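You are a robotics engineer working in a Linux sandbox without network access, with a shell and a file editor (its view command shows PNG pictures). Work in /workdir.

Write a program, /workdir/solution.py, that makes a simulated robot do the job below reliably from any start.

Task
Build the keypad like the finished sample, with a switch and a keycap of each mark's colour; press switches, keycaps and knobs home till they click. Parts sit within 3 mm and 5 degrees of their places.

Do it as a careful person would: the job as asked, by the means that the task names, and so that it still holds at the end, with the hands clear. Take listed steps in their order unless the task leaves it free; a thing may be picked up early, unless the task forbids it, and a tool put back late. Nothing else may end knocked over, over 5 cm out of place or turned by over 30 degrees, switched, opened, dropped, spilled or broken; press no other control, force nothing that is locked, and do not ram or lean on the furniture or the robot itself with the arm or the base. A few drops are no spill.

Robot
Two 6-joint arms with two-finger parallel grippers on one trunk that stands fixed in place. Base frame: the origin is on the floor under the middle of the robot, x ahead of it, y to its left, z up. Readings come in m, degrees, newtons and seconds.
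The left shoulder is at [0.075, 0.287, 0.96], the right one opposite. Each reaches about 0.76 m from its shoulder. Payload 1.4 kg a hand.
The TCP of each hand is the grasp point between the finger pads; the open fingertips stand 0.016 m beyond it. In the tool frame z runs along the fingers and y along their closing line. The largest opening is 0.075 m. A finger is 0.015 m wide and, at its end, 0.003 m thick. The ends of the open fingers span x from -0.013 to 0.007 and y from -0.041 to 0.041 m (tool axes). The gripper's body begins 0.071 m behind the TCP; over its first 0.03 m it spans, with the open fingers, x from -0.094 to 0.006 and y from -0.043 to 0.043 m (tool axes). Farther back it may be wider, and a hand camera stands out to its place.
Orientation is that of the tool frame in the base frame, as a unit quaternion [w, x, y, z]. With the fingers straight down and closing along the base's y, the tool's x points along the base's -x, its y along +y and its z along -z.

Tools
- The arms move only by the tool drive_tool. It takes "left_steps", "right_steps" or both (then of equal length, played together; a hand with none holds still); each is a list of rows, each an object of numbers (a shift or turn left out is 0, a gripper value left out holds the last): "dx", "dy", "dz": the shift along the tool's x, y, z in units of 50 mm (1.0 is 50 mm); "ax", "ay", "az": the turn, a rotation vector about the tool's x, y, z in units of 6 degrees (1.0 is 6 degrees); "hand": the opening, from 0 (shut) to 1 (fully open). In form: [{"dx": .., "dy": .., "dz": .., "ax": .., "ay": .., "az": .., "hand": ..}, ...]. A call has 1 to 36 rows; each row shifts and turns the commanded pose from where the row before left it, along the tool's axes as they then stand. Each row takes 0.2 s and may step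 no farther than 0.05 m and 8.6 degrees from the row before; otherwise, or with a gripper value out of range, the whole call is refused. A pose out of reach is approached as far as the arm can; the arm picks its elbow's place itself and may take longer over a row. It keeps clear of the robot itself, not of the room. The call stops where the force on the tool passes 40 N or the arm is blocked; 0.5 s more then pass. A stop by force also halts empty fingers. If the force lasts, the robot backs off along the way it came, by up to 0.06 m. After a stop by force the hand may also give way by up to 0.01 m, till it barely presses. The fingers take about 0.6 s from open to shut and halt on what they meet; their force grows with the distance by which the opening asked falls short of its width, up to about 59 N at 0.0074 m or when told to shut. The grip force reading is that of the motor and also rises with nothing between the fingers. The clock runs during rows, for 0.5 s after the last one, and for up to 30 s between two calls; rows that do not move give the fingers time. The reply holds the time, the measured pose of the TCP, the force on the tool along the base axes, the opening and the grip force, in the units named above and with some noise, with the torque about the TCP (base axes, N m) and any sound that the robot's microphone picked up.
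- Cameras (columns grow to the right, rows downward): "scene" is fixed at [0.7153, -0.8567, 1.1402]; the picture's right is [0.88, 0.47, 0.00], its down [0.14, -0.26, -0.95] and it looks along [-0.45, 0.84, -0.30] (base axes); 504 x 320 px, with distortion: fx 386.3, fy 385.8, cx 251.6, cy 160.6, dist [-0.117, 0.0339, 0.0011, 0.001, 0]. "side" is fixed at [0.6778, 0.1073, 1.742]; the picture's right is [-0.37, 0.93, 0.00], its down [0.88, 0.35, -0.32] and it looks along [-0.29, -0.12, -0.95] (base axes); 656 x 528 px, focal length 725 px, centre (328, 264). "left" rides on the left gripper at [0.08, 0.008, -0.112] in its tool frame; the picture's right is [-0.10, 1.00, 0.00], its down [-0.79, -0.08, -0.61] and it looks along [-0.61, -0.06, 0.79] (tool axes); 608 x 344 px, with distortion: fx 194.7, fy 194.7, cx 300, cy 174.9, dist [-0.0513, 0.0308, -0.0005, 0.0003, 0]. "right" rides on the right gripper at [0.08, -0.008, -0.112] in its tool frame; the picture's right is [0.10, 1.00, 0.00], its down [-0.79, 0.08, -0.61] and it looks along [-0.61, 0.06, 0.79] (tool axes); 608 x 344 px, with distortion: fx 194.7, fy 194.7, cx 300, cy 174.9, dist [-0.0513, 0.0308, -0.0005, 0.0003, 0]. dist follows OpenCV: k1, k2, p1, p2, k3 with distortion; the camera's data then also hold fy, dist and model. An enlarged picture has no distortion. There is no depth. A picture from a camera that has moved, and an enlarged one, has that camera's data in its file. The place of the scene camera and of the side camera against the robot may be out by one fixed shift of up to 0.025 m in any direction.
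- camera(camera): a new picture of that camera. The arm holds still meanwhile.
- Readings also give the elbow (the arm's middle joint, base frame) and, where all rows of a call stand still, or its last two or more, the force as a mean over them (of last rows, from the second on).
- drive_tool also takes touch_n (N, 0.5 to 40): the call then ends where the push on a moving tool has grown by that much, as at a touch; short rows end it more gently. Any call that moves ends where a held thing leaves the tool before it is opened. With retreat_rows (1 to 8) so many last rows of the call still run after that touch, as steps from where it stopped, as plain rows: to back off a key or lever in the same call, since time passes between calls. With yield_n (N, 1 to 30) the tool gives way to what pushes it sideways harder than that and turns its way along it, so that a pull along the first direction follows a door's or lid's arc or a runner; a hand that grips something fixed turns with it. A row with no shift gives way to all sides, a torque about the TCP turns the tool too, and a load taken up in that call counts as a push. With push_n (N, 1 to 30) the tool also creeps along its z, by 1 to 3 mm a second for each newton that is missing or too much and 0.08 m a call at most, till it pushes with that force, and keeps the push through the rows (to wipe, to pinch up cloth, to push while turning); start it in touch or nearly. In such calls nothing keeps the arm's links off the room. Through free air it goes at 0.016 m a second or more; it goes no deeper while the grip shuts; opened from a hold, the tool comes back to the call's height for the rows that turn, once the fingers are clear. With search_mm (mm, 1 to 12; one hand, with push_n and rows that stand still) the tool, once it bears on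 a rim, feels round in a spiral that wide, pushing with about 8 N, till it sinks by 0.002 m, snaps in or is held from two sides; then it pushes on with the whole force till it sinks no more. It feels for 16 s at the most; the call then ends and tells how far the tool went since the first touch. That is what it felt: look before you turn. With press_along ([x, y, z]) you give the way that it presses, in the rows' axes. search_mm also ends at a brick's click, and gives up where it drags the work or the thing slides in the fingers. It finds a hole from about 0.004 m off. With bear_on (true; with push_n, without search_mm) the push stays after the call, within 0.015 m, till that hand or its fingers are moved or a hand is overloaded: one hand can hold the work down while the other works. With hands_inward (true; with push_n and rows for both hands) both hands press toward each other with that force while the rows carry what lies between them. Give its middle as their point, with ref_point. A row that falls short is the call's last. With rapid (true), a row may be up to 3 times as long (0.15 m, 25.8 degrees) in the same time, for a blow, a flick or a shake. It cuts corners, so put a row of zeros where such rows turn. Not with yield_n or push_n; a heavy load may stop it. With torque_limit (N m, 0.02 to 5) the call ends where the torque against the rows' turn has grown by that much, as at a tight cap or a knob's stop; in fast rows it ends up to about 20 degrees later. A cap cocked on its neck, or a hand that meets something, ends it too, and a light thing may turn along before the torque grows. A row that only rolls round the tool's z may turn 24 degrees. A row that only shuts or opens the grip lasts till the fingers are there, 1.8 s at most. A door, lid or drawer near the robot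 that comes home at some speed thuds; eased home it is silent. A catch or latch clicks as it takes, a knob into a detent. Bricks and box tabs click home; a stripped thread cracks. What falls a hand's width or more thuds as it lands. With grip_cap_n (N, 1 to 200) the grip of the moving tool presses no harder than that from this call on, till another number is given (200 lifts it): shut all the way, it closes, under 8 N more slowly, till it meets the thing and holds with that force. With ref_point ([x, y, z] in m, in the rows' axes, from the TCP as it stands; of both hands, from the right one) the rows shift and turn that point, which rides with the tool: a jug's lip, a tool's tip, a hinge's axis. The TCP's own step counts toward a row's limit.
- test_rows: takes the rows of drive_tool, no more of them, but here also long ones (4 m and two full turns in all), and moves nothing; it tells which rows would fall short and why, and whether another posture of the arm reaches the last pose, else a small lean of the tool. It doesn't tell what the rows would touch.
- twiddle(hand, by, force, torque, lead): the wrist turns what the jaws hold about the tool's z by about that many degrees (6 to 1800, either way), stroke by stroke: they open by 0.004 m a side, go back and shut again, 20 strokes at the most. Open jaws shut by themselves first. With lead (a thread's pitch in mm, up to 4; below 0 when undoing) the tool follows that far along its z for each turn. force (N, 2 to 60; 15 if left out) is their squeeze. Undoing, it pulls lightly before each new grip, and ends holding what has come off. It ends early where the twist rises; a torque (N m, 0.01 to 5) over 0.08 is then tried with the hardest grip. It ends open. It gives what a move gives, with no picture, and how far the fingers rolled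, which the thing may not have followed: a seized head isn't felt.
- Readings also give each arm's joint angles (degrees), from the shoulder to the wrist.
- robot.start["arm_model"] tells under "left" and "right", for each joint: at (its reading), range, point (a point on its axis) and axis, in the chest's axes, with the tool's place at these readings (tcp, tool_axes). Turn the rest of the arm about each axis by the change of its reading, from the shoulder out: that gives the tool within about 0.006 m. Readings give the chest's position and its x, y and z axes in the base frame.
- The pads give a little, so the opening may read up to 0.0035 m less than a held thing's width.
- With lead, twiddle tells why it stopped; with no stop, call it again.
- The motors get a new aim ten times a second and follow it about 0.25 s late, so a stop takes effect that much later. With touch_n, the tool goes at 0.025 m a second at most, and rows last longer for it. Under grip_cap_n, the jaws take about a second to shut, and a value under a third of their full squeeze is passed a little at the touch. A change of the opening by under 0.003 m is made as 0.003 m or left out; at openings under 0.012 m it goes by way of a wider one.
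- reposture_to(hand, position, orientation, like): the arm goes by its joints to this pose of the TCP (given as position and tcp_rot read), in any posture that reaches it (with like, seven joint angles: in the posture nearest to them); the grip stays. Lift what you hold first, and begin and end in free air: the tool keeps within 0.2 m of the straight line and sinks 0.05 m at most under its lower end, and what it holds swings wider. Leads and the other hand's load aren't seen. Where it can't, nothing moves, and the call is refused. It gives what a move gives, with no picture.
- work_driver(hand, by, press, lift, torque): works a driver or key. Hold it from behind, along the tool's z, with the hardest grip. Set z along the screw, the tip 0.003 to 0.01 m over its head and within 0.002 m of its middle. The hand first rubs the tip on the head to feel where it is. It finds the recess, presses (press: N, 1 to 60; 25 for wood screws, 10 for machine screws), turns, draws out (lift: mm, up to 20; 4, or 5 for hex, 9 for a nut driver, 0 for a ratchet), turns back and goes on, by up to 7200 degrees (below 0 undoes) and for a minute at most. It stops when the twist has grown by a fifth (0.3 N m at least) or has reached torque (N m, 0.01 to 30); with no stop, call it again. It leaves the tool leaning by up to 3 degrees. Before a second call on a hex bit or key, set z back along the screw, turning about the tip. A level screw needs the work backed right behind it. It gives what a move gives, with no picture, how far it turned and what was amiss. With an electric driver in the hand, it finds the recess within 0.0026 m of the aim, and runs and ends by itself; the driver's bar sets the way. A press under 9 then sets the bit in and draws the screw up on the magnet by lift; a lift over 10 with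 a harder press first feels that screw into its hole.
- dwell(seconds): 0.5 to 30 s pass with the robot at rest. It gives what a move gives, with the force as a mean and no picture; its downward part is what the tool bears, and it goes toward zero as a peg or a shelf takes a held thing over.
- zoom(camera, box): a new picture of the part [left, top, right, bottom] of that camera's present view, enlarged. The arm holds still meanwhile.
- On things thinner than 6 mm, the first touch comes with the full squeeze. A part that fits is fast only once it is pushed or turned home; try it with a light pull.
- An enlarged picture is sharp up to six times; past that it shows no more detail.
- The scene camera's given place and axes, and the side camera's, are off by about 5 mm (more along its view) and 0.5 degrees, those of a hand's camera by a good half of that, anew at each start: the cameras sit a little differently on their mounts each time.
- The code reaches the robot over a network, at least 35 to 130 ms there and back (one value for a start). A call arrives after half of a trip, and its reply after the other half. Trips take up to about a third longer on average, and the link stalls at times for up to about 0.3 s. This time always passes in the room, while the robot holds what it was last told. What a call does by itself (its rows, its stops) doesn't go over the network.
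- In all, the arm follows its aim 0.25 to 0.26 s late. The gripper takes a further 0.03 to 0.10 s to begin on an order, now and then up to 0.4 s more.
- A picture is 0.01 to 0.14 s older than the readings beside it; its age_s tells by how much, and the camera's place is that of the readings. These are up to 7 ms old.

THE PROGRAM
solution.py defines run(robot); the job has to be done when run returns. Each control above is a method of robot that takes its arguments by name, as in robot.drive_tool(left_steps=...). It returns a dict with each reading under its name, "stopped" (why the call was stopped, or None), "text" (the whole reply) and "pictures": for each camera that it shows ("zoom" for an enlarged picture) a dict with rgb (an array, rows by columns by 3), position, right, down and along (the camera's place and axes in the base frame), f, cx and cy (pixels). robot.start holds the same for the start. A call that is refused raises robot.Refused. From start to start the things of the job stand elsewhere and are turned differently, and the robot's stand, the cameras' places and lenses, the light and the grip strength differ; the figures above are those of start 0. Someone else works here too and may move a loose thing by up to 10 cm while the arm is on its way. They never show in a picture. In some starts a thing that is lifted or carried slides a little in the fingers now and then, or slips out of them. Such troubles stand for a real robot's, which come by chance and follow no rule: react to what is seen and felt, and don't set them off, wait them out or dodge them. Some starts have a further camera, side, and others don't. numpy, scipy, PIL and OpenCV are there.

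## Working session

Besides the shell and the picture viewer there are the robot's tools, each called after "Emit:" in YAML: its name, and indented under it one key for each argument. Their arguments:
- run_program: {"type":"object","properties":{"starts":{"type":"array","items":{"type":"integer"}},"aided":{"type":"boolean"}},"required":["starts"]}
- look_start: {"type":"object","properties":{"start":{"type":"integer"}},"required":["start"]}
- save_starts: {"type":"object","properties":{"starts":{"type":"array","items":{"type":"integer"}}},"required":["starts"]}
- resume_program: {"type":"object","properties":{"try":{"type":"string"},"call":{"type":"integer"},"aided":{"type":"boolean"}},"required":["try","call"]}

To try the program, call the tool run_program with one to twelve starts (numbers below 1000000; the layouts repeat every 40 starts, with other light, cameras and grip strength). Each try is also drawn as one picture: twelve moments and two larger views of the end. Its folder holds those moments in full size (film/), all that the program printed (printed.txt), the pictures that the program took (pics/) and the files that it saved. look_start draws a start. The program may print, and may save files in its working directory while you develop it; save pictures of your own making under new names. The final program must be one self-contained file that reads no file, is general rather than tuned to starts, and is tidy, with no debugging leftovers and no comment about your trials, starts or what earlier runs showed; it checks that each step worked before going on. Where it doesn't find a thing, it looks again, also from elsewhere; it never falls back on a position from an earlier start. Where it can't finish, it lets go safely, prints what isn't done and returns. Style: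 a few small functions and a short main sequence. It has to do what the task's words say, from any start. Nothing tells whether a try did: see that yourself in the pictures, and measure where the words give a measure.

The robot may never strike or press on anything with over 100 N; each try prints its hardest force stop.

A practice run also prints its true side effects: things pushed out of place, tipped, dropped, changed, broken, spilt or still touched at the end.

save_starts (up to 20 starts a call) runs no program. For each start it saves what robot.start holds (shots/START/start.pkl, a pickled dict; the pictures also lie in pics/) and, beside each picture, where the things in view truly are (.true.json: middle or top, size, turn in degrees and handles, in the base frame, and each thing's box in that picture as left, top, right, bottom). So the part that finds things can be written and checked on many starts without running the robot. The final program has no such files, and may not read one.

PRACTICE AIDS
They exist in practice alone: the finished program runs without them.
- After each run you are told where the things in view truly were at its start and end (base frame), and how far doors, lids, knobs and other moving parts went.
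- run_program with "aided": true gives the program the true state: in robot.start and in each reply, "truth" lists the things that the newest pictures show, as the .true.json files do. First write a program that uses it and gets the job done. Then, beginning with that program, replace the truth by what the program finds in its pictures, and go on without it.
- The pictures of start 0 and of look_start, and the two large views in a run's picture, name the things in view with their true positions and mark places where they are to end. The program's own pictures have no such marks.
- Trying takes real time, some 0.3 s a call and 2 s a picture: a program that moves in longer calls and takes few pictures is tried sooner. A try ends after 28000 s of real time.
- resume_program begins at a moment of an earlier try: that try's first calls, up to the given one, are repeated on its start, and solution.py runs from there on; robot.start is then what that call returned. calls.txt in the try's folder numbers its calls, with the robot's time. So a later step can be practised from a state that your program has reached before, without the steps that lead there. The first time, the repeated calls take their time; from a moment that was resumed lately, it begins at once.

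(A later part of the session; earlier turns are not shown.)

```bash
cd /workdir; cat dev/src/g_job.py
```

```text
# ---------------------------------------------------------------- taking a part

def close_in(bench, plan):
    """Goes over a part until a look from there bears out the part and one of the grasps planned for it."""
    arm = None
    for visit in range(7):
        grasp = min(plan(), key=lambda way: way.cost + way.arm.parked * (0.3 + visit ** 2))
        part, hover = grasp.part, (grasp.pose @ grasp.hand).raised(HOVER)
        in_sight = grasp.arm is arm and apart(hover, arm.hand) < 0.05 and part.quality > SURE
        in_sight = in_sight and (visit > 2 or turn_between(hover, arm.hand) < 35 * DEG)
        arm = bench.use(grasp.arm.side)
        arm.travel(hover, opening_for(grasp.width))
        if in_sight:
            return grasp
        bench.lost_at = part.pose.p
        if part.kind.case:
            see_case(bench, arm, bench.case.inv @ part.pose.p, wide=True)
            continue
        view = arm.look(part.pose.p, 1.7 if part.kind.large else 3 if part.kind.toppled else 2.2)
        if part.kind is BEZEL:
            bench.loose.remove(part)
            pose, quality = track(view, BEZEL.shape, part.pose, 0.035, 8)
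            if quality > 0.5:
                bench.note(Part(BEZEL, part.colour, arm.level(pose) @ pose, quality))
        else:
            bench.scan_parts(view, sought=part)
    raise Setback("it is not where it was seen")


def reach_round(grasp):
    """Lowers the open fingers until the camera shows the part between them as planned. Returns its pose."""
    arm, kind, pose, blocked = grasp.arm, grasp.part.kind, grasp.pose, 0
    tolerance = np.array([1.5, 2.5, 0.55 if kind.turns == 4 else 1.0]) * MM
    tolerance *= 1.7 if kind is KNOB or kind.toppled else 1
    for step in range(7):
        arm.approach((pose @ grasp.hand).raised(0.016 if step == 0 else 0))
        arm.learn(0.8 if step == 0 else 0.5)
        view = arm.look(pose @ [0, 0, kind.grip + 3 * MM], 2 if kind.large else 6)
        guesses = [pose] if step or kind.turns > 4 else [pose.turned(k * DEG) for k in (-4, -2, 0, 2, 4)]
        guess = view.align(kind.shape, guesses, int((0.009 if step == 0 else 0.004) * view.scale(pose.p)))
        guess = guess if kind.on_side or grasp.pose.lean > PROPPED else flat(*guess.p, guess.yaw)
        pose, quality = view.refine(kind.shape, guess, 0.01, doubt(kind), (12, 8, 6, 4, 3, 2))
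        if quality < 0.35:
            raise Setback("it is not where it was seen")
        miss = (pose.inv @ arm.hand).p - grasp.hand.p
        if step and np.all(np.abs(miss) < tolerance * (0.85 + 0.15 * step)):
            return pose
        blocked = blocked + 1 if step and miss[2] > 3.5 * MM else 0
        if blocked == 3:
            break
    raise Setback("the hand does not get round it")


def take(bench, grasp):
    arm, part, kind = grasp.arm, grasp.part, grasp.part.kind
    bench.handled = part.label
    bench.loose = [other for other in bench.loose
                   if other is not part and (kind.name == "knob" or other.label != part.label)]
    pose = reach_round(grasp)
    held, part.pose = arm.hand.inv @ pose, flat(*pose.p, pose.yaw)
    arm.grip(0)
    if not kind.width - (0.011 if kind.toppled else 0.0038) < arm.opening < grasp.width + 2 * MM:
        arm.grip(opening_for(grasp.width))
        raise Setback("the fingers missed it")
    arm.holding = part
    arm.held = arm.gripped = Pose(held.p * [1, 0, 1], rot(np.cross(held.R[:, 1], grasp.hand.R[1])) @ held.R)


def let_go(arm, by):
    arm.holding = None
    arm.grip(arm.opening + by)
    arm.rise()


def put_down(bench, arm, pose):
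    part = arm.holding
    if part.kind.case:
        carry_case(bench, arm, pose)
    else:
        arm.travel(Pose((*pose.p[:2], TABLE + HOVER), pose.R) @ arm.held.inv)
    arm.lift(part.pose.p[2] + 0.008 - arm.bottom(arm.tcp), pace=0.008)
    arm.settle()
    pose = arm.hand @ arm.held
    if part.kind.case:
        bench.case = flat(*pose.p, pose.yaw) @ part.kind.case
    else:
        bench.note(Part(part.kind, part.colour, flat(*pose.p[:2], arm.bottom(arm.tcp), pose.yaw), 1.0))
    let_go(arm, 0.012)


def carry_case(bench, arm, goal):
    """Carries the case slowly and level, just above the parts on the table."""
    case, height = arm.holding, arm.holding.pose.p[2] + 0.042
    arm.lift(height + 0.01 - (arm.hand @ arm.held).p[2], pace=0.007)
    see_held(arm, arm.look(arm.hand @ arm.held @ case.kind.case.p, 1.8))
    start, height = arm.hand @ arm.held, height + arm.aim.p[2] - arm.tcp.p[2]
    route = case_route(bench, arm, *(flat(*pose.p[:2], height, pose.yaw) for pose in (start, goal)))
    if not arm.drive([arm.tcp_for(pose @ arm.held.inv) for pose in route]):
        raise Setback("the arm is blocked")
    see_held(arm, arm.look(arm.hand @ arm.held @ case.kind.case.p, 1.8))


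def move(bench, plan):
    """Takes a part, and sets it down again if the plan is for a stop on the table."""
    grasp = close_in(bench, plan)
    take(bench, grasp)
    if grasp.stop:
        put_down(bench, grasp.arm, grasp.target)
    return grasp


def fetch(bench, kind, seat, colour):
    """Gets a part into the hand that is to fit it. Returns that arm and the part's pose in the case."""
    def plan():
        part = bench.locate(kind, colour)
        return moves < 2 and ways_to_free(bench, part) or ways_to_seat(bench, part, seat, may_stop=stops < 2)

    stops = 0
    for moves in range(8):
        grasp = move(bench, plan)
        if not grasp.stop:
            return grasp.arm, grasp.target
        stops += grasp.part.kind is kind and grasp.part.colour == colour
    raise Setback("it does not come to stand upright")


def clear_site(bench):
    """Grasps that take one of the parts off the work site."""
    parts = blockers(bench)
    if not parts:
        raise Setback("the place is empty after all")
    nearest = min(parts, key=lambda part: norm((part.pose.p - bench.lost_at)[:2]))
    return ways_aside(bench, nearest, nearest_side(bench.site.p))


def blockers(bench):
    return [part for part, there in zip(bench.loose, in_the_way(bench, bench.site.p, bench.site.R)) if there]


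def draw_case_near(bench):
    """Carries the case to where the arms can work on it upright and press hard, after clearing that place."""
    checked = None
    for _ in range(24):
        with setbacks(bench, "case"):
            bench.find_case()
            bench.site = site = work_site(bench)
            if not site:
                break
            just_seen, checked = checked and apart(site, checked) < 0.03, None
            if not just_seen:
                bench.visit(station_for(site.p))
                checked = site
            elif blockers(bench):
                move(bench, lambda: clear_site(bench))
            else:
                arm = move(bench, lambda: ways_to_site(bench)).arm
                arm.grip(0.05)
                see_case(bench, arm, bench.case.inv @ arm.hand.p * [0.5, 0, 0], wide=True)
    bench.site, bench.berth = None, bench.case


# ---------------------------------------------------------------- fitting a part

FORCES = (9, 16, 22, 28)


def see_held(arm, view, screens=()):
    """Measures how the part lies in the fingers, in which it may have slid or turned."""
    kind, sight, pads = arm.holding.kind, arm.gripped.p - arm.mount.p, view.screens
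    view.screens = [*pads, *screens]
    drift = sight * (sight @ (arm.held.p - arm.gripped.p)) / (sight @ sight)
    prior = arm.hand @ Pose(arm.held.p - drift, arm.gripped.R)
    pose, quality = view.refine(kind.shape, prior, 0.4 * MM, 0.5 * DEG, (4, 3, 2))
    if quality < 0.55:
        pivot = arm.hand @ Pose(TIP)
        for turn in (0, -4, 4, -8, 8, -13, 13, -19, 19):
            guess = pivot @ Pose(R=rot([0, turn * DEG, 0])) @ pivot.inv @ prior
            guess = view.align(kind.shape, [guess], int(0.006 * view.scale(prior.p)))
            slid, better = view.refine(kind.shape, guess, 1.5 * MM, np.array([0.5, 1.5, 0.5]) * DEG, (6, 4, 3, 2))
            better -= 0.08 + 0.012 * turn_between(slid, prior) / DEG
            if better > max(quality, 0.5):
                pose, quality, arm.gripped = slid, better, arm.hand.inv @ slid
    arm.held = arm.hand.inv @ pose
    view.screens = pads + placed(FRAME if kind is BEZEL else kind.shape, pose)
    if turn_between(pose, prior) > 10 * DEG:
        raise Setback("it has turned in the fingers")


def see_case(bench, arm, point, wide=False):
    """Measures the case's pose, and that of the part in the hand, in a picture around a point of the case."""
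    hidden = bool(arm.holding) and arm.holding.kind is BEZEL
    view = arm.look(bench.case @ point, 1.8 if wide or hidden else 4)
    if arm.holding:
        see_held(arm, view, [] if wide or hidden else bench.tall_things())
    if wide:
        pose, quality = bench.track_case(view, 0.032, 8)
    else:
        sway = RIGID if hidden or bench.has(BEZEL) else 1.5 * DEG
        pose, quality = track_along(view, bench.keypad, bench.case, sway)
    if credit(pose, quality) < 0.33 or bench.agreement(view, pose) < (2 if wide and hidden else -1):
        if not wide:
            return see_case(bench, arm, point, wide=True)
        bench.lose_case()
        raise Setback("the case is not where it was seen")
    fix = arm.level(pose) if wide else Pose()
    view.pose, view.screens, bench.case = fix @ view.pose, placed(view.screens, fix), fix @ pose
    return view


def off_seat(bench, arm, target):
    """Where the part in the hand is, counted from its seat."""
    return ((bench.case @ target).inv @ arm.hand @ arm.held).p


def insert(bench, arm, target):
    """Lowers the part onto its seat, again and again around the measured place, until it goes in."""
    kind = arm.holding.kind
    sight = target @ [-0.02 if kind is BEZEL else 0, 0, kind.rim]
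    inside = kind.rim - (3 * MM if kind.rim > 0.01 else 1.4 * MM)

    def lower(height, ahead=0.0):
        arm.approach((bench.case @ target @ Pose((ahead, 0, height))) @ arm.held.inv)

    def offset():
        if off_seat(bench, arm, target)[2] > inside - 3 * MM:
            see_case(bench, arm, sight)
        return off_seat(bench, arm, target)

    aside = np.copysign(0.058, ((bench.case @ target).inv @ BASES[arm.side])[1]) if kind is BEZEL else 0
    arm.travel(bench.case @ target @ Pose((0, aside, max(kind.rim + 0.024, 0.05 - kind.home))) @ arm.held.inv)
    see_case(bench, arm, target.p, wide=True)
    for height, gain in ((0.013, 0.8), (0.005, 0.5)):
        lower(kind.rim + height)
        arm.learn(gain)
        offset()
    for tries, ahead in enumerate((0, 0, -1, 1, 0, -1, 1, -2, 2, 0, -3, 3), 1):
        lower(kind.rim - kind.plunge, ahead * MM)
        miss = offset()
        if miss[2] > inside:
            arm.learn(0.4, touching=True)
            if norm(miss[:2]) < 1.6 * MM or miss[2] < kind.rim - 0.3 * MM:
                arm.press(3.5, rub=0.003)
                miss = offset()
        if miss[2] < inside + min(tries, 3) * 0.3 * MM and norm(miss[:2]) < 3 * MM:
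            arm.lift(-max(0.0, miss[2]) - 2 * MM, pace=0.004)
            return
    raise Setback("it does not go in")


def press_until_click(arm, before, forces):
    for newtons in forces:
        if arm.clicks == before:
            arm.press(newtons)


def set_in(bench, kind, seat, colour):
    """Fetches a part, presses it into its seat and lets go. Returns the arm that did."""
    arm, target = fetch(bench, kind, seat, colour)
    before = arm.clicks
    insert(bench, arm, target)
    press_until_click(arm, before, {SWITCH: (9, 14), BEZEL: (4,)}.get(kind, FORCES))
    if kind is KNOB and arm.clicks == before and len(arm.balked) < 3:
        see_case(bench, arm, target.p)
        if off_seat(bench, arm, target)[2] > kind.rim / 2:
            raise Setback("it has missed its post")
    let_go(arm, 0.004 if kind.turns == 4 else 0.01)
    arm.grip(FULL_OPENING if kind is BEZEL else 0.04)
    return arm


def in_place(bench, arm, kind, target):
    """Whether a part is seen in its seat or close above it. A knob askew on its post is told by its colour."""
    if kind is BEZEL:
        return track(arm.look(bench.case @ target.p, 1.8), kind.shape, bench.case @ target, 0.005)[1] > 0.5
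    view = see_case(bench, arm, target.p)
    view.screens += bench.tall_things() + placed(CASE[:1], bench.case)
    seat = bench.case @ target
    fits = [view.refine(kind.shape, seat.raised(height * MM), np.array([0.5, 0.5, 2]) * MM, doubt(kind), (6, 4, 3, 2))
            for height in (0, 1.5, 4, 8)]
    askew = kind is KNOB and hue_gap(view.hue([prism(4, 4, 10, 16)], seat, 0.3), BRASS) < 7
    return askew or max(quality for _, quality in fits) > 0.4


def poke(bench, kind, target):
    """Presses a part home with the closed fingertips. Returns the arm that did."""
    bench.find_case()
    top = target.p + kind.height * UP
    arm, hand = choose_poke(bench, top)
    bench.use(arm.side).travel((bench.case @ hand).raised(0.04), 0)
    see_case(bench, arm, top, wide=True)
    for height in (0.014, 0.007):
        arm.approach((bench.case @ hand).raised(height))
        arm.learn(0.7)
        see_case(bench, arm, top)
    before = arm.clicks
    arm.approach((bench.case @ hand).raised(-0.003))
    press_until_click(arm, before, FORCES)
    arm.rise()
    arm.grip(0.04)
    return arm


# ---------------------------------------------------------------- the job

@contextmanager
def setbacks(bench, subject):
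    """Reports a setback, raises the hands and puts back what they hold, so that the step can be begun anew."""
    bench.handled = None
    try:
        yield
    except (Setback, bench.robot.Refused) as setback:
        print(f"{subject}: {setback}")
        bench.upset |= {bench.handled} if bench.handled else set()
        for arm in bench.arms.values():
            with suppress(Setback, bench.robot.Refused):
                if not arm.parked:
                    bench.lost_at = arm.hand.p
                    arm.balked.append(arm.hand)
                    arm.rise()
                if arm.holding:
                    put_down(bench, bench.use(arm.side), arm.holding.pose)


def prepare(bench, part):
    """Has the case within easy reach and out of the way to a part, as long as its posts can be held."""
    bench.find_case()
    moved = not bench.berth or apart(bench.case, bench.berth) > 0.025
    if not bench.has(BEZEL) and (moved or hinders(bench, bench.case.p, bench.case.R, part)):
        draw_case_near(bench)


def build(bench, kind, seat, colour):
    """Fits one part, beginning anew after a setback, and enters it as fitted once it is seen in its seat."""
    bench.begin_step()
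    before, pokes, seated = bench.clicks, 0, False
    for _ in range(14):
        if bench.vain_searches >= 2:
            return
        with setbacks(bench, f"{colour} {kind.name}"):
            if seated or bench.clicks > before:
                pokes, arm = pokes + 1, poke(bench, kind, seat)
            else:
                prepare(bench, bench.best(kind, colour))
                arm, seated = set_in(bench, kind, seat, colour), True
            clicked = bench.clicks > before
            if not in_place(bench, arm, kind, seat) and not (clicked and seated):
                before, seated = bench.clicks, False
                raise Setback("it is not in its seat")
            if clicked or not kind.clicks or pokes >= 3:
                bench.fitted.append((kind, seat))
                return
            seated = True


def supported(bench, kind, seat):
    """Whether the part that goes beneath one is there."""
    if kind is KEYCAP:
        return any(other is SWITCH and apart(pose, seat) < MM for other, pose in bench.fitted)
    return kind is not KNOB or bench.has(BEZEL)


def build_layer(bench, layer):
    """Fits all parts of one sort. Those that fail are tried once more, when the others are out of the way."""
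    for _ in range(2):
        for kind, seat, colour in bench.missing():
            if kind is layer and supported(bench, kind, seat):
                build(bench, kind, seat, colour)


def clicks_owed(bench):
    return sum(kind.clicks for kind, _ in bench.fitted) - bench.clicks


def press_all_home(bench):
    """Presses on keys and knobs in turn while a click is lacking, as one part may have popped another out."""
    for kind, seat in 2 * bench.fitted:
        if kind in (KEYCAP, KNOB) and clicks_owed(bench) > 0:
            with setbacks(bench, kind.name):
                poke(bench, kind, seat)


def report(bench):
    for kind, _, colour in bench.missing():
        print(f"Not done: {colour} {kind.name}")
    if clicks_owed(bench) > 0:
        print(f"Not done: {clicks_owed(bench)} of the parts did not click home")


def run(robot):
    bench = Bench(robot)
    with setbacks(bench, "Not done, the keypad"):
        survey(bench)
        for layer in (SWITCH, KEYCAP, BEZEL, KNOB):
            build_layer(bench, layer)
        press_all_home(bench)
        report(bench)
    for arm in bench.arms.values():
        with setbacks(bench, f"{arm.side} arm"):
            bench.park(arm)
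```

```bash
cd /workdir; cat dev/src/e_bench.py
```

```text
# ---------------------------------------------------------------- what is where

STATIONS = [("left", 0.45, 0.11), ("left", 0.48, 0.36), ("left", 0.30, 0.36), ("left", 0.30, 0.10),
            ("right", 0.46, -0.16), ("right", 0.30, -0.17),
            ("right", 0.38, -0.03), ("right", 0.48, -0.04), ("right", 0.52, -0.29), ("right", 0.38, -0.31),
            ("left", 0.38, 0.02), ("left", 0.38, 0.24), ("left", 0.52, 0.21), ("left", 0.39, 0.48)]
FIRST_ROUND = 6
SURE = 0.45
RIGID = 0.03 * DEG
FOOTPRINT = np.array([(x, y, 0) for x in np.linspace(-93, 93, 7) for y in (-24, 24)]) * MM


def track(view, shape, pose, reach, turn=0, sway=3 * DEG):
    """Finds a thing again that is expected within some metres and degrees of a pose."""
    guesses = [pose.turned(k * DEG) for k in range(-turn, turn + 1, 2)]
    guess = view.align(shape, guesses, int(reach * view.scale(pose.p)) + 4)
    if not turn:
        guess = Pose(guess.p, pose.R)
    return view.refine(shape, guess, 0.01, np.array([sway, sway, 3 * DEG]))


def track_along(view, shape, pose, sway):
    """Finds a long thing again from close by. Seen from one end, it fits almost as well a little further along."""
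    first, _ = track(view, shape, pose, 0.005, sway=sway)
    fits = [view.refine(shape, Pose(first @ (x * MM, 0, 0), pose.R).turned((pose.inv @ first).yaw), 0.01,
                        np.array([sway, sway, 3 * DEG])) for x in (0, -4, 4, -8, 8)]
    return max(fits, key=lambda fit: fit[1] + 0.04 * (fit is fits[0]))


def credit(pose, quality):
    """How far a fit of a thing that lies level is to be trusted."""
    return quality - 0.055 * pose.lean / DEG


def borne_out(view, pose, quality, share=0.3):
    """Whether a fit of a long thing is good, and enough of it is in view to trust that."""
    return quality > 0.58 and view.shows(pose @ FOOTPRINT + 0.008 * UP).mean() > share


def distance(points, side):
    return norm((points - BASES[side])[..., :2])


def nearest_side(point):
    return min(BASES, key=lambda side: distance(point, side))


def station_for(point):
    """A station from which a point of the table shows in the middle of the picture."""
    side = nearest_side(point)
    return side, point[0] - 0.3 * max(0.0, distance(point, side) - 0.3), point[1]


def box(kind):
    return prism(93 if kind is BEZEL else kind.width / MM / 2, kind.width / MM / 2, -20, kind.height / MM)


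def outdated(old, view, parts):
    """Whether a picture and the parts found in it replace a sighting. A sure one may be hidden there by glare."""
    if old.kind.large or not view.shows(old.pose.p[None], 0.015 * view.scale(old.pose.p))[0]:
        return False
    return old.quality < SURE or any(part.label == old.label or apart(part.pose, old.pose) < 0.025 for part in parts)


class Bench:
    """The arms, and what is known about the things on the table."""

    def __init__(self, robot):
        self.robot, self.arms = robot, {side: Arm(robot, side) for side in BASES}
        self.loose, self.fitted, self.barred = [], [], []
        self.case = self.sample = self.site = self.berth = None
        self.sureness = {"case": 0.0, "sample": 0.0}
        self.mark_hues = [[] for _ in MARKS]
        self.colours = self.extent = None
        self.lost_at, self.vain_searches = np.array([0.45, 0.0, TABLE]), 0
        self.handled, self.upset = None, set()

    @property
    def keypad(self):
        return CASE + [solid for kind, pose in self.fitted for solid in placed(kind.shape, pose)]

    @property
    def board(self):
        return [BOARD.at(self.sample)] if self.sample else []

    @property
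    def clicks(self):
        return sum(arm.clicks for arm in self.arms.values())

    def missing(self):
        """Sort, seat and colour of each part that is not yet fitted."""
        return [(*entry, colour) for entry, colour in zip(SEATS, self.colours) if entry not in self.fitted]

    def has(self, kind):
        return any(other is kind for other, _ in self.fitted)

    def begin_step(self):
        self.vain_searches = 0
        for arm in self.arms.values():
            arm.balked = []

    def use(self, side):
        for arm in self.arms.values():
            if arm.side != side:
                self.park(arm)
        return self.arms[side]

    def park(self, arm):
        if not arm.parked:
            arm.travel(Pose((0.27, 1.55 * BASES[arm.side][1], 0.95), tool(0, 0)))
            arm.parked = True

    def slabs(self):
        return [(name, shape, pose) for name, shape, pose in
                (("case", self.keypad, self.case), ("sample", SAMPLE, self.sample)) if pose]

    def obstacles(self, *but, case=True):
        solids = [box(part.kind).at(part.pose) for part in self.loose if part not in but]
        solids += [prism(96, 27, -20, 42).at(self.sample)] if self.sample else []
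        solids += [prism(3, 3, 0, 33.4, x=x).at(self.case) for x in POSTS]
        if case:
            solids += placed([prism(93, 24, -20, 14)] + [box(kind).at(pose) for kind, pose in self.fitted], self.case)
        return solids

    def tall_things(self):
        solids = [solid for kind, pose in self.fitted if kind in (KEYCAP, KNOB) for solid in placed(kind.shape, pose)]
        return placed(solids, self.case)

    def agreement(self, view, case):
        """How many of the keys' places show their own colour with the case at a pose, less those that show another."""
        tops = list(MARKS)
        for kind, pose in self.fitted:
            if kind in (SWITCH, KEYCAP):
                tops[np.abs(SOCKETS * MM - pose.p[0]).argmin()] = patch(6.5, 6.5, kind.face / MM).at(pose)
        gaps = hue_gap(patch_hues(view, case, tops), [HUES[colour] for colour in self.colours[:len(tops)]])
        return np.sum(gaps < 15) - np.sum(gaps > 25)

    def track_case(self, view, reach, turn):
        """Finds the case again in a picture. As its keys are all alike in shape, their colours have a say."""
        pose, _ = track(view, self.keypad, self.case, reach, turn)
        guesses = [pose @ Pose((k * PITCH * MM, 0, 0)) for k in (0, -1, 1, -2, 2)]
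        fits = [view.refine(self.keypad, guess, 0.01, 3 * DEG) for guess in guesses]
        fits.append(track(view, self.keypad, flat(*pose.p, pose.yaw), 0.012, sway=RIGID))
        return max(fits, key=lambda fit: credit(*fit) + 0.05 * self.agreement(view, fit[0]))

    def outside(self, points):
        """How far points lie beyond the part of the table on which things were seen."""
        return np.maximum(self.extent[0] - points[..., :2], points[..., :2] - self.extent[1]).max(-1)

    def known(self, kind, colour):
        return [part for part in self.loose if part.label == (kind.name, colour)]

    def best(self, kind, colour):
        return max(self.known(kind, colour), key=lambda part: part.quality, default=None)

    def note(self, part):
        """Enters a sighting, unless a better one of the same part is there."""
        vague = part.kind.toppled and part.quality < SURE
        twins = [other for other in self.loose if other.kind.large == part.kind.large
                 and apart(other.pose, part.pose) < (0.03 if vague or other.label == part.label else 0.012)]
        if all(other.quality < part.quality for other in twins):
            self.loose = [other for other in self.loose if other not in twins] + [part]

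    def scan_slabs(self, arm, view):
        shapes = {"case": self.keypad, "sample": SAMPLE, "bezel": BEZEL.shape}
        found = find_slabs(view, shapes)
        if not found:
            return
        pose, quality = max(found.values(), key=lambda fit: fit[1])
        fix = arm.level(pose) if quality > 0.65 else Pose()
        view.pose, view.screens = fix @ view.pose, placed(view.screens, fix)
        for name, (pose, quality) in found.items():
            pose = fix @ pose
            if any(other != name and apart(pose, at) < 0.045 and self.sureness[other] > quality
                   for other, _, at in self.slabs()):
                continue
            if name == "bezel":
                self.note(Part(BEZEL, "white", pose, 0.7 * quality))
            elif quality > self.sureness[name]:
                self.sureness[name] = quality
                setattr(self, name, pose)
            if name == "case" and quality > 0.6:
                for hues, hue in zip(self.mark_hues, patch_hues(view, pose, MARKS)):
                    hues += [hue] if np.isfinite(hue) else []

    def scan_slabs_again(self, view):
        """Renews the poses of the long things that a picture shows well."""
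        for name, shape, pose in self.slabs():
            fit, quality = self.track_case(view, 0.03, 4) if name == "case" else track(view, shape, pose, 0.03, 4)
            if borne_out(view, fit, quality, 0.3 if name == "case" else 0.85):
                setattr(self, name, fit)
        for bezel in self.known(BEZEL, "white"):
            fit, quality = track(view, BEZEL.shape, bezel.pose, 0.03, 4)
            if borne_out(view, fit, quality):
                bezel.pose = fit

    def covered(self, view):
        """The pixels in which no loose part is looked for. An upset part may lie on the case."""
        covered = view.mask(SAMPLE if self.sample else [], self.sample)
        for name, shape, pose in self.slabs():
            fit, quality = track(view, shape, pose, 0.03, 4)
            details = [solid for solid in shape if np.ptp(solid.points[:, 0]) < 0.03]
            only_details = name == "case" and self.upset and quality > 0.5
            covered |= view.mask(details if only_details else shape, fit if quality > 0.5 else pose)
        return widened(covered)

    def belongs(self, part):
        """Whether a sighting is likely to be a bit of the sample or of the keypad rather than a loose part."""
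        for name, _, pose in self.slabs():
            at = pose.inv @ part.pose
            if np.all(np.abs(at.p[:2]) < (0.098, 0.030)):
                fitted = any(kind.name == part.kind.name and apart(seat, at) < 0.012 for kind, seat in self.fitted)
                return name == "sample" or fitted or part.quality < (0.3 if part.label in self.upset else 0.6)
        return False

    def scan_parts(self, view, sought=None):
        """Enters the small parts in a picture. If one is sought there, the picture replaces earlier sightings."""
        if sought:
            self.scan_slabs_again(view)
        parts = find_parts(view, self.covered(view), self.upset)
        if sought:
            self.loose = [old for old in self.loose if old is not sought and not outdated(old, view, parts)]
        for part in parts:
            self.note(part)
        self.loose = [part for part in self.loose if not self.belongs(part)]

    def visit(self, station, height=0.92):
        side, x, y = station
        arm, tilt = self.use(side), np.clip((distance(np.array([x, y, 0]), side) - 0.34) * 3.0, 0, 0.75)
        arm.travel(Pose((x, y, height), tool(0, tilt)), None if arm.holding else 0.05)
        view = arm.look(arm.hand @ [0.08, 0, 0.2], 1.7)
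        self.scan_slabs(arm, view)
        self.scan_parts(view)
        return arm

    def search(self, found, near):
        """Looks from station after station, the nearest first, until something is found."""
        for station in sorted(STATIONS, key=lambda station: norm(np.subtract(station[1:], station_for(near)[1:]))):
            if found():
                break
            self.visit(station)
        return found()

    def lose_case(self):
        self.lost_at, self.case, self.sureness["case"] = self.case.p, None, 0.0

    def find_case(self):
        if not self.search(lambda: self.case, self.lost_at):
            self.vain_searches += 1
            raise Setback("the case is not to be seen")

    def locate(self, kind, colour):
        """The best sighting of a part, which is looked for if there is none. Failing that, the case has to move on."""
        self.find_case()
        self.handled = kind.name, colour
        if not self.known(kind, colour):
            self.look_for(kind, colour)
        if not self.known(kind, colour):
            self.barred, self.berth = [prism(105, 36, -30, 30).at(self.case)], None
            self.vain_searches += 1
            raise Setback("it is not to be seen")
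        return self.best(kind, colour)

    def look_for(self, kind, colour):
        """Searches for a part, first from close by if it was upset. It may have been taken for another one."""
        upset = (kind.name, colour) in self.upset
        for part in self.loose:
            part.quality *= 1 if part.kind.large else 0.6
        if upset:
            with suppress(Setback):
                self.visit((nearest_side(self.lost_at), min(self.lost_at[0] + 0.02, 0.55), self.lost_at[1]), 0.84)
        self.search(lambda: any(part.quality > SURE * upset for part in self.known(kind, colour)), self.lost_at)


def patch_hues(view, case, patches):
    seen = view.shows(case @ [solid.points.mean(0) for solid in patches], 8)
    return np.array([view.hue([solid], case) if shown else np.nan for solid, shown in zip(patches, seen)])


def survey(bench):
    """Maps the table, finds each camera's place on its hand and reads the colours of the marks."""
    shots = {side: [] for side in BASES}
    for k, station in enumerate(STATIONS):
        if k >= FIRST_ROUND and bench.case and bench.sample and all(bench.mark_hues):
            break
        arm = bench.visit(station)
        if len(shots[arm.side]) < 6:
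            shots[arm.side] += arm.picture_fingers()
    for side, arm in bench.arms.items():
        arm.place_camera(shots[side])
    if not bench.case or sum(not hues for hues in bench.mark_hues) > 1:
        raise Setback("the case and its marks are not to be seen")
    gaps = [[np.sum(hue_gap(np.array(hues), hue)) for hue in HUES.values()] for hues in bench.mark_hues]
    bench.colours = [list(HUES)[k] for k in linear_sum_assignment(gaps)[1]] * 2 + ["white", "brass", "brass"]
    points = [pose @ corner for _, _, pose in bench.slabs() for corner in FOOTPRINT]
    points += [part.pose.p for part in bench.loose if part.quality > SURE]
    bench.extent = np.min(points, axis=0)[:2], np.max(points, axis=0)[:2]
```

```bash
cd /workdir; cat dev/src/a_head.py dev/src/b_view.py
```

```text
"""Builds the keypad with two arms, guided by the cameras on their wrists.

Things are found by fitting the edges of their shapes to the pictures. The hand, the part in it and
the seat are measured in one and the same picture, so the errors of the arm's readings drop out.
"""
import copy
from contextlib import contextmanager, suppress
from dataclasses import dataclass, replace
from functools import cached_property
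from itertools import product

import cv2
import numpy as np
from scipy.optimize import linear_sum_assignment
from scipy.spatial import ConvexHull
from scipy.spatial.transform import Rotation

MM = 0.001
DEG = np.pi / 180
UP = np.array([0.0, 0.0, 1.0])
TABLE = 0.75
HUES = {"red": 4, "orange": 28, "yellow": 49, "green": 130, "blue": 216, "purple": 268}
BRASS = 38


class Setback(Exception):
    """A step did not work out, and the part has to be begun anew."""


# ---------------------------------------------------------------- poses and shapes

def rot(vector):
    return cv2.Rodrigues(np.array(vector, float))[0]


def rotvec(R):
    return Rotation.from_matrix(R).as_rotvec()


def norm(vector):
    return np.linalg.norm(vector, axis=-1)


class Pose:
    def __init__(self, p=(0, 0, 0), R=np.eye(3)):
        self.p, self.R = np.array(p, float), np.array(R, float)

    def __matmul__(self, other):
        if isinstance(other, Pose):
            return Pose(self @ other.p, self.R @ other.R)
        return np.asarray(other) @ self.R.T + self.p

    @property
    def inv(self):
        return Pose(-self.R.T @ self.p, self.R.T)

    @property
    def yaw(self):
        return np.arctan2(self.R[1, 0], self.R[0, 0])

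    @property
    def lean(self):
        return np.arccos(min(1.0, self.R[2, 2]))

    def moved(self, shift):
        return Pose(self.p + shift, self.R)

    def raised(self, height):
        return self.moved(height * UP)

    def turned(self, yaw):
        return Pose(self.p, self.R @ rot(yaw * UP))


def flat(x, y, z, yaw=0.0):
    return Pose((x, y, z), rot(yaw * UP))


def apart(a, b):
    return norm((a.p - b.p)[:2])


def turn_between(a, b):
    return norm(rotvec(a.R @ b.R.T))


def glide(start, end, pace, turn):
    """Poses that lead from one pose to another, in steps of at most so many metres and radians."""
    step = start.inv @ end
    n = int(max(norm(step.p) / pace, norm(rotvec(step.R)) / turn)) + 1
    return [start @ Pose(step.p * k, rot(rotvec(step.R) * k)) for k in np.arange(1, n + 1) / n]


def ring(hx, hy, z, r=0.0, x=0.0, y=0.0):
    """Corners of a level rectangle with half sides hx and hy, rounded by r."""
    arc = np.linspace(0, np.pi / 2, 7 if r else 1)
    return [(x + a * (hx - r + r * np.cos(t)), y + b * (hy - r + r * np.sin(t)), z)
            for a, b, t in product((-1, 1), (-1, 1), arc)]


class Solid:
    """The convex hull of points given in millimetres. A shape is a list of solids."""

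    def __init__(self, *rings, crease=25):
        self.points = np.unique(np.vstack(rings).round(4), axis=0) * MM
        hull = ConvexHull(self.points)
        face, corner = np.nonzero(hull.neighbors > np.arange(len(hull.neighbors))[:, None])
        sides = hull.equations[np.c_[face, hull.neighbors[face, corner]]]
        ends = self.points[hull.simplices[face[:, None], (corner[:, None] + [1, 2]) % 3]]
        bend = np.arccos(np.clip((sides[:, 0, :3] * sides[:, 1, :3]).sum(1), -1, 1)) / DEG
        self.sides, self.ends, self.sharp = sides[bend > 0.01], ends[bend > 0.01], bend[bend > 0.01] > crease
        self.planes = np.unique(hull.equations.round(7), axis=0)

    def at(self, pose):
        solid, back = copy.copy(self), np.vstack([np.c_[pose.inv.R, pose.inv.p], [0, 0, 0, 1]])
        solid.points, solid.ends = pose @ self.points, pose @ self.ends
        solid.sides, solid.planes = self.sides @ back, self.planes @ back
        return solid

    def edges(self, eye):
        facing = (self.sides @ np.r_[eye, 1] > 0).sum(1)
        return self.ends[(facing == 1) | (facing == 2) & self.sharp]

    def hides(self, eye, points, grow):
        slope = (points - eye) @ self.planes[:, :3].T + 1e-12
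        cut = (grow - self.planes @ np.r_[eye, 1]) / slope
        return np.where(slope < 0, cut, 0).max(1) < np.where(slope > 0, cut, 1).min(1).clip(None, 1)

    def clearance(self, points):
        return (points @ self.planes[:, :3].T + self.planes[:, 3]).max(-1)


def placed(shape, pose):
    return [solid.at(pose) for solid in shape]


def prism(hx, hy, z0, z1, r=0.0, x=0.0, y=0.0):
    return Solid(ring(hx, hy, z0, r, x, y), ring(hx, hy, z1, r, x, y))


def patch(hx, hy, z, r=0.0, x=0.0, y=0.0):
    return Solid(ring(hx, hy, z - 0.02, r, x, y), ring(hx, hy, z, r, x, y), crease=180)


FINGER_END = [(7, 0, 15.3), (7, 2.8, 15.3), (-5, 0, 15.3), (-5, 2.8, 15.3), (6.3, 1.4, 16), (6.3, 2.1, 16),
              (-4.3, 1.4, 16), (-4.3, 2.1, 16), (7, 0, -6), (7, 6.5, -6), (-27.5, 0, -6), (-27.5, 6.5, -6)]
FINGER_ROOT = FINGER_END[-4:] + [(7, 0, -55), (7, 26, -55), (-60, 0, -55), (-60, 26, -55)]


def fingers(opening, pieces=(FINGER_END, FINGER_ROOT)):
    return [Solid([(x, side * (y + opening / MM / 2), z) for x, y, z in corners], crease=180)
            for corners, side in product(pieces, (-1, 1))]


PITCH = 19.05
SOCKETS = (np.arange(6) - 2.5) * PITCH
POSTS = (-76.0, 76.0)
CASE_FOOT = TABLE + 2 * MM
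MARKS = [patch(7.04, 4.55, 14, x=x, y=-16.48) for x in SOCKETS]
CASE = ([prism(93.05, 24.05, 0, 14, 4.2)] + MARKS + [patch(7.17, 7.17, 14, x=x) for x in SOCKETS]
        + [Solid(ring(7.05, 0.01, 3.86, x=x, y=-24.05), ring(7.05, 0.01, 10.06, x=x, y=-24.05), crease=180)
           for x in SOCKETS]
        + [Solid(ring(3, 3, 14, 3, x), ring(3, 3, 32.3, 3, x), ring(1.9, 1.9, 33.4, 1.9, x)) for x in POSTS])


@dataclass(eq=False)
class Kind:
    """A sort of part. Lengths are in metres, heights are counted from the part's foot."""
    name: str
    shape: list
    turns: int      # in how many ways round it fits
    width: float    # between the fingers
    height: float
    grip: float     # height of the fingertips on it
    home: float = 0.0    # height of its foot in the case, once it is home
    rim: float = 0.0     # how far above home it comes to rest if it misses its seat
    plunge: float = 0.0  # how far it may be lowered beyond that without being pressed
    clicks: bool = True
    hollow: bool = False  # whether the last solid of its shape is a hollow by which it can be told
    case: Pose = None    # for the case taken by a post: the case's own frame
    toppled: bool = False

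    @cached_property
    def points(self):
        return np.vstack([solid.points for solid in self.shape])

    @property
    def face(self):
        """The height of the face that shows its colour from above."""
        return 0.0112 if self.name == "switch" else self.height

    @property
    def on_side(self):
        return self.toppled and self.turns == 1

    @property
    def large(self):
        return self.name in ("bezel", "case")


def toppled(kind, lean, *hollow):
    """A sort of part as it lies when turned about its y axis by so many degrees, with a hollow in its foot."""
    shape = placed(kind.shape + list(hollow), Pose(R=rot([0, lean * DEG, 0])))
    low, high = np.percentile(np.vstack([solid.points for solid in shape]), [0, 100], axis=0)
    shape = placed(shape, Pose([-(low[0] + high[0]) / 2, 0, -low[2]]))
    return replace(kind, shape=shape, turns=kind.turns if lean == 180 else 1, height=high[2] - low[2], grip=0.0035,
                   hollow=True, toppled=True)


SWITCH = Kind("switch", [prism(6.92, 6.92, 0.55, 5),
                         Solid(ring(7.8, 7.8, 5), ring(7.8, 7.8, 7), ring(6.62, 6.62, 11.2), crease=10),
                         prism(2.05, 0.68, 11.2, 15.05), prism(0.68, 2.05, 11.2, 15.05), patch(3.6, 3.6, 11.22)],
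              4, 0.0156, 0.015, 0.0048, 0.0094, 0.0050, 0.006, hollow=True)
KEYCAP = Kind("keycap", [Solid(ring(9, 9, 0, 1.3), ring(8.72, 8.72, 4.2, 1.5), ring(7.22, 7.22, 9.5, 1.7), crease=40)],
              4, 0.018, 0.0095, 0.0028, 0.0204, 0.0042, 0.006)
BEZEL = Kind("bezel", [prism(93, 24, 0, 8, 4.2), patch(58.4, 10.33, 8, 1.5)]
             + [patch(3.4, 3.4, 8, 3.4, x) for x in POSTS],
             2, 0.048, 0.008, 0.0025, 0.014, 0.0194, 0.010, clicks=False)
KNOB = Kind("knob", [Solid(ring(9.98, 9.98, 0.49, 9.98), ring(9.98, 9.98, 15.18, 9.98), ring(9.42, 9.42, 16.11, 9.42),
                           crease=50)],
            24, 0.020, 0.016, 0.0055, 0.022, 0.0114, 0.009)
TOPPLED = ([toppled(SWITCH, lean) for lean in (78, 92, 106, 145)]
           + [toppled(KEYCAP, lean, patch(2.3, 2.3, -0.02)) for lean in (102, 180)]
           + [toppled(KNOB, lean, patch(3.1, 3.1, 0.47, 3.1)) for lean in (90, 180)])
SEATS = [(kind, flat(x * MM, 0, kind.home))
         for kind, places in ((SWITCH, SOCKETS), (KEYCAP, SOCKETS), (BEZEL, [0]), (KNOB, POSTS)) for x in places]
FRAME = ([prism(93, 6.83, 0, 8, y=y) for y in (-17.17, 17.17)] + [prism(17.3, 24, 0, 8, x=x) for x in (-75.7, 75.7)])
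SAMPLE = CASE + [solid for kind, seat in SEATS if kind is not SWITCH for solid in placed(kind.shape, seat)]
BOARD = prism(112, 62, -30, 42)  # room for the sample and the board beneath it, which juts out on one side


# ---------------------------------------------------------------- pictures

def grain(image, blur):
    """The direction of the edge at each pixel, as a vector of the doubled angle."""
    gx, gy = (cv2.Sobel(image, -1, i, 1 - i) / 8 for i in (1, 0))
    xx, xy, yy = ((a * b).sum(2) for a, b in ((gx, gx), (gx, gy), (gy, gy)))
    return cv2.GaussianBlur(np.dstack([xx - yy, 2 * xy]) / (xx + yy + 4.0 ** 2)[..., None], (0, 0), blur)


def stencil(pixels, normals):
    """What grain() gives for an outline, and the pixel of its upper left corner."""
    pixels = pixels.round().astype(int)
    corner = pixels.min(0)
    image = np.zeros((*(pixels.max(0) - corner + 1)[::-1], 2), np.float32)
    nx, ny = normals.T
    np.add.at(image, tuple((pixels - corner).T[::-1]), np.c_[nx * nx - ny * ny, 2 * nx * ny] / len(pixels))
    return image, corner


def best_slide(scores):
    """Which of several maps of scores has the highest one, and how far from the map's middle (0 if none fits)."""
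    k, row, column = np.unravel_index(np.argmax(scores), np.shape(scores))
    return k, (np.array([column, row]) - len(scores[k]) // 2) * (scores[k][row, column] > -1)


def hue_gap(a, b):
    return np.abs((a - b + 180) % 360 - 180)


class View:
    """A picture without distortion. Its screens are solids known to stand in the line of sight."""

    def __init__(self, picture, pose, screens=()):
        self.rgb, self.pose, self.screens = picture["rgb"], pose, list(screens)
        self.f, self.centre = picture["f"], np.array([picture["cx"], picture["cy"]]) - 0.5
        self.size = np.array(self.rgb.shape[1::-1])

    @cached_property
    def smooth(self):
        return cv2.GaussianBlur(self.rgb.astype(np.float32), (0, 0), 0.8)

    @cached_property
    def grain(self):
        return grain(self.smooth, 1.5)

    @cached_property
    def hues(self):
        """The hue of each pixel under white light; NaN where it has hardly any colour."""
        pixels = self.smooth[::4, ::4].reshape(-1, 3) + 4
        cast = np.median(pixels / pixels.mean(1, keepdims=True), axis=0).astype(np.float32)
        hue, saturation, value = cv2.split(cv2.cvtColor(self.smooth / cast.clip(0.85, 1.15), cv2.COLOR_RGB2HSV))
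        return np.where((saturation > 0.33) & (saturation * value > 20), hue, np.nan)

    def pixel(self, points):
        v = self.pose.inv @ points
        return v[..., :2] / np.maximum(v[..., 2:], MM) * self.f + self.centre

    def ground(self, pixel, height):
        ray = self.pose.R @ np.r_[pixel - self.centre, self.f]
        return self.pose.p + ray * (height - self.pose.p[2]) / min(ray[2], -1.0)

    def scale(self, point):
        return self.f / max((self.pose.inv @ point)[2], 0.07)

    def shows(self, points, border=3):
        pixels = self.pixel(points)
        seen = np.all((pixels > border) & (pixels < self.size - 1 - border), axis=1)
        for solid in self.screens:
            seen[seen] = ~solid.hides(self.pose.p, points[seen], 0.5 * MM)
        return seen

    def outline(self, shape, pose, step=4.0):
        """Points on the visible edges of a shape, in its own frame, with their normals in the picture."""
        eye = pose.inv @ self.pose.p
        ends = np.vstack([solid.edges(eye) for solid in shape] + [np.zeros((1, 2, 3))])
        span = np.diff(self.pixel(pose @ ends), axis=1)[:, 0]
        length = np.minimum(norm(span), 2000) + 1e-9
        total = np.r_[0, np.cumsum(length)]
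        at = np.arange(step / 2, total[-1], step)
        k = np.searchsorted(total, at) - 1
        points = ends[k, 0] + (ends[k, 1] - ends[k, 0]) * ((at - total[k]) / length[k])[:, None]
        seen = self.shows(pose @ points)
        for solid in shape:
            seen[seen] = ~solid.hides(eye, points[seen], -0.04 * MM)
        return points[seen], (span[k, ::-1] * [1, -1] / norm(span[k])[:, None])[seen]

    def match(self, shape, pose, reach):
        """How well a shape's outline suits the picture when slid by up to so many pixels, and the outline's middle."""
        points, normals = self.outline(shape, pose)
        if len(points) < 12:
            return np.full((2 * reach + 1, 2 * reach + 1), -1.0), self.centre
        pixels, field = self.pixel(pose @ points), cv2.copyMakeBorder(self.grain, *[reach] * 4, cv2.BORDER_CONSTANT)
        image, (x, y) = stencil(pixels, normals)
        window = field[y:y + image.shape[0] + 2 * reach, x:x + image.shape[1] + 2 * reach]
        return cv2.matchTemplate(window, image, cv2.TM_CCORR), pixels.mean(0)

    def align(self, shape, poses, reach):
        """Of the poses, each slid by up to so many pixels, the one whose outline suits the picture best."""
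        scores, middles = zip(*(self.match(shape, pose, reach) for pose in poses))
        k, slide = best_slide(scores)
        a, b = (np.r_[middles[k] - self.centre + shift, self.f] for shift in (0, slide))
        return self.pose @ Pose(R=rot(np.cross(a / norm(a), b / norm(b)))) @ self.pose.inv @ poses[k]

    def nearest_edges(self, pixels, normals, reach):
        """How far along each normal the next edge lies, and how clear it is (0 to 1)."""
        steps = np.arange(-reach - 2, reach + 3)
        across, along = pixels[:, None] + steps[:, None] * normals[:, None], normals[:, None, ::-1] * [1, -1]
        profile = sum(cv2.remap(self.smooth, (across + k * along).astype(np.float32), None, cv2.INTER_LINEAR,
                                borderMode=cv2.BORDER_REPLICATE) for k in (-2, 0, 2)) / 3
        slope = norm(profile[:, 2:] - profile[:, :-2])
        before, peak, after = slope[:, :-2], slope[:, 1:-1], slope[:, 2:]
        clear = peak ** 2 / (peak ** 2 + 10 ** 2) * ((peak >= before) & (peak > after))
        pick = np.arange(len(pixels)), np.argmax(clear * peak ** 0.3 * np.exp(-(steps[2:-2] / reach) ** 2), axis=1)
        fine = 0.5 * (before - after)[pick] / np.minimum((before + after - 2 * peak)[pick], -1e-6)
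        return steps[2:-2][pick[1]] + fine.clip(-1, 1), clear[pick]

    def refine(self, shape, prior, shift, turn, reaches=(8, 6, 4, 3, 2)):
        """Draws a shape onto the edges in the picture, allowing for about that much shift and turn.

        Returns the pose and the share of the outline that lies on an edge.
        """
        pose, stiffness = prior, np.diag(np.r_[shift * np.ones(3), turn * np.ones(3)] ** -2)
        for reach in reaches:
            points, normals = self.outline(shape, pose)
            if len(points) < 12:
                return prior, 0.0
            pixels = self.pixel(pose @ points)
            offset, clear = self.nearest_edges(pixels, normals, reach)
            edges = pixels + offset[:, None] * normals
            for _ in range(3):
                local, drift = self.pose.inv @ pose, prior.inv @ pose
                v = local @ points
                miss = ((edges - self.pixel(pose @ points)) * normals).sum(1)
                pull = np.c_[normals, -(normals * v[:, :2]).sum(1) / v[:, 2]] * (self.f / v[:, 2:]) @ local.R
                J = np.c_[pull, np.cross(points, pull)]
                weighted = J.T * (clear / (1 + (5 * miss / reach) ** 2) / 0.8 ** 2)
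                step = np.linalg.solve(weighted @ J + stiffness,
                                       weighted @ miss - stiffness @ np.r_[drift.p, rotvec(drift.R)])
                pose = pose @ Pose(step[:3], rot(step[3:]))
        return pose, float(np.mean(clear * (np.abs(miss) < 1)))

    def backing(self, shape, pose):
        """The share of the outline of a shape's last solid that lies on an edge; NaN if that is hidden."""
        points, normals = self.outline(shape, pose, 1.5)
        own = shape[-1].clearance(points) < 1e-6
        if own.sum() < 8:
            return np.nan
        offset, clear = self.nearest_edges(self.pixel(pose @ points[own]), normals[own], 2)
        return float(np.mean(clear * (np.abs(offset) < 1.2)))

    def mask(self, shape, pose):
        image = np.zeros(self.rgb.shape[:2], np.uint8)
        for solid in shape:
            corners = self.pixel(pose @ solid.points).clip(-5000, 5000).round().astype(np.int32)
            cv2.fillConvexPoly(image, cv2.convexHull(corners), 1)
        return image > 0

    def hue(self, shape, pose, share=0.25):
        """The prevailing hue within a shape's outline, taken where glare pales it least; NaN if too little has one."""
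        inside = self.mask(shape, pose)
        coloured = inside & np.isfinite(self.hues)
        if coloured.sum() < max(4, share * inside.sum()):
            return np.nan
        hues, pixels = (self.hues[coloured] + 40) % 360 - 40, self.smooth[coloured]
        purity = np.ptp(pixels, axis=1) / (pixels.max(1) + 40) * (np.abs(hues - np.median(hues)) < 30)
        return float(np.median(hues[purity >= np.percentile(purity, 75)]))
```

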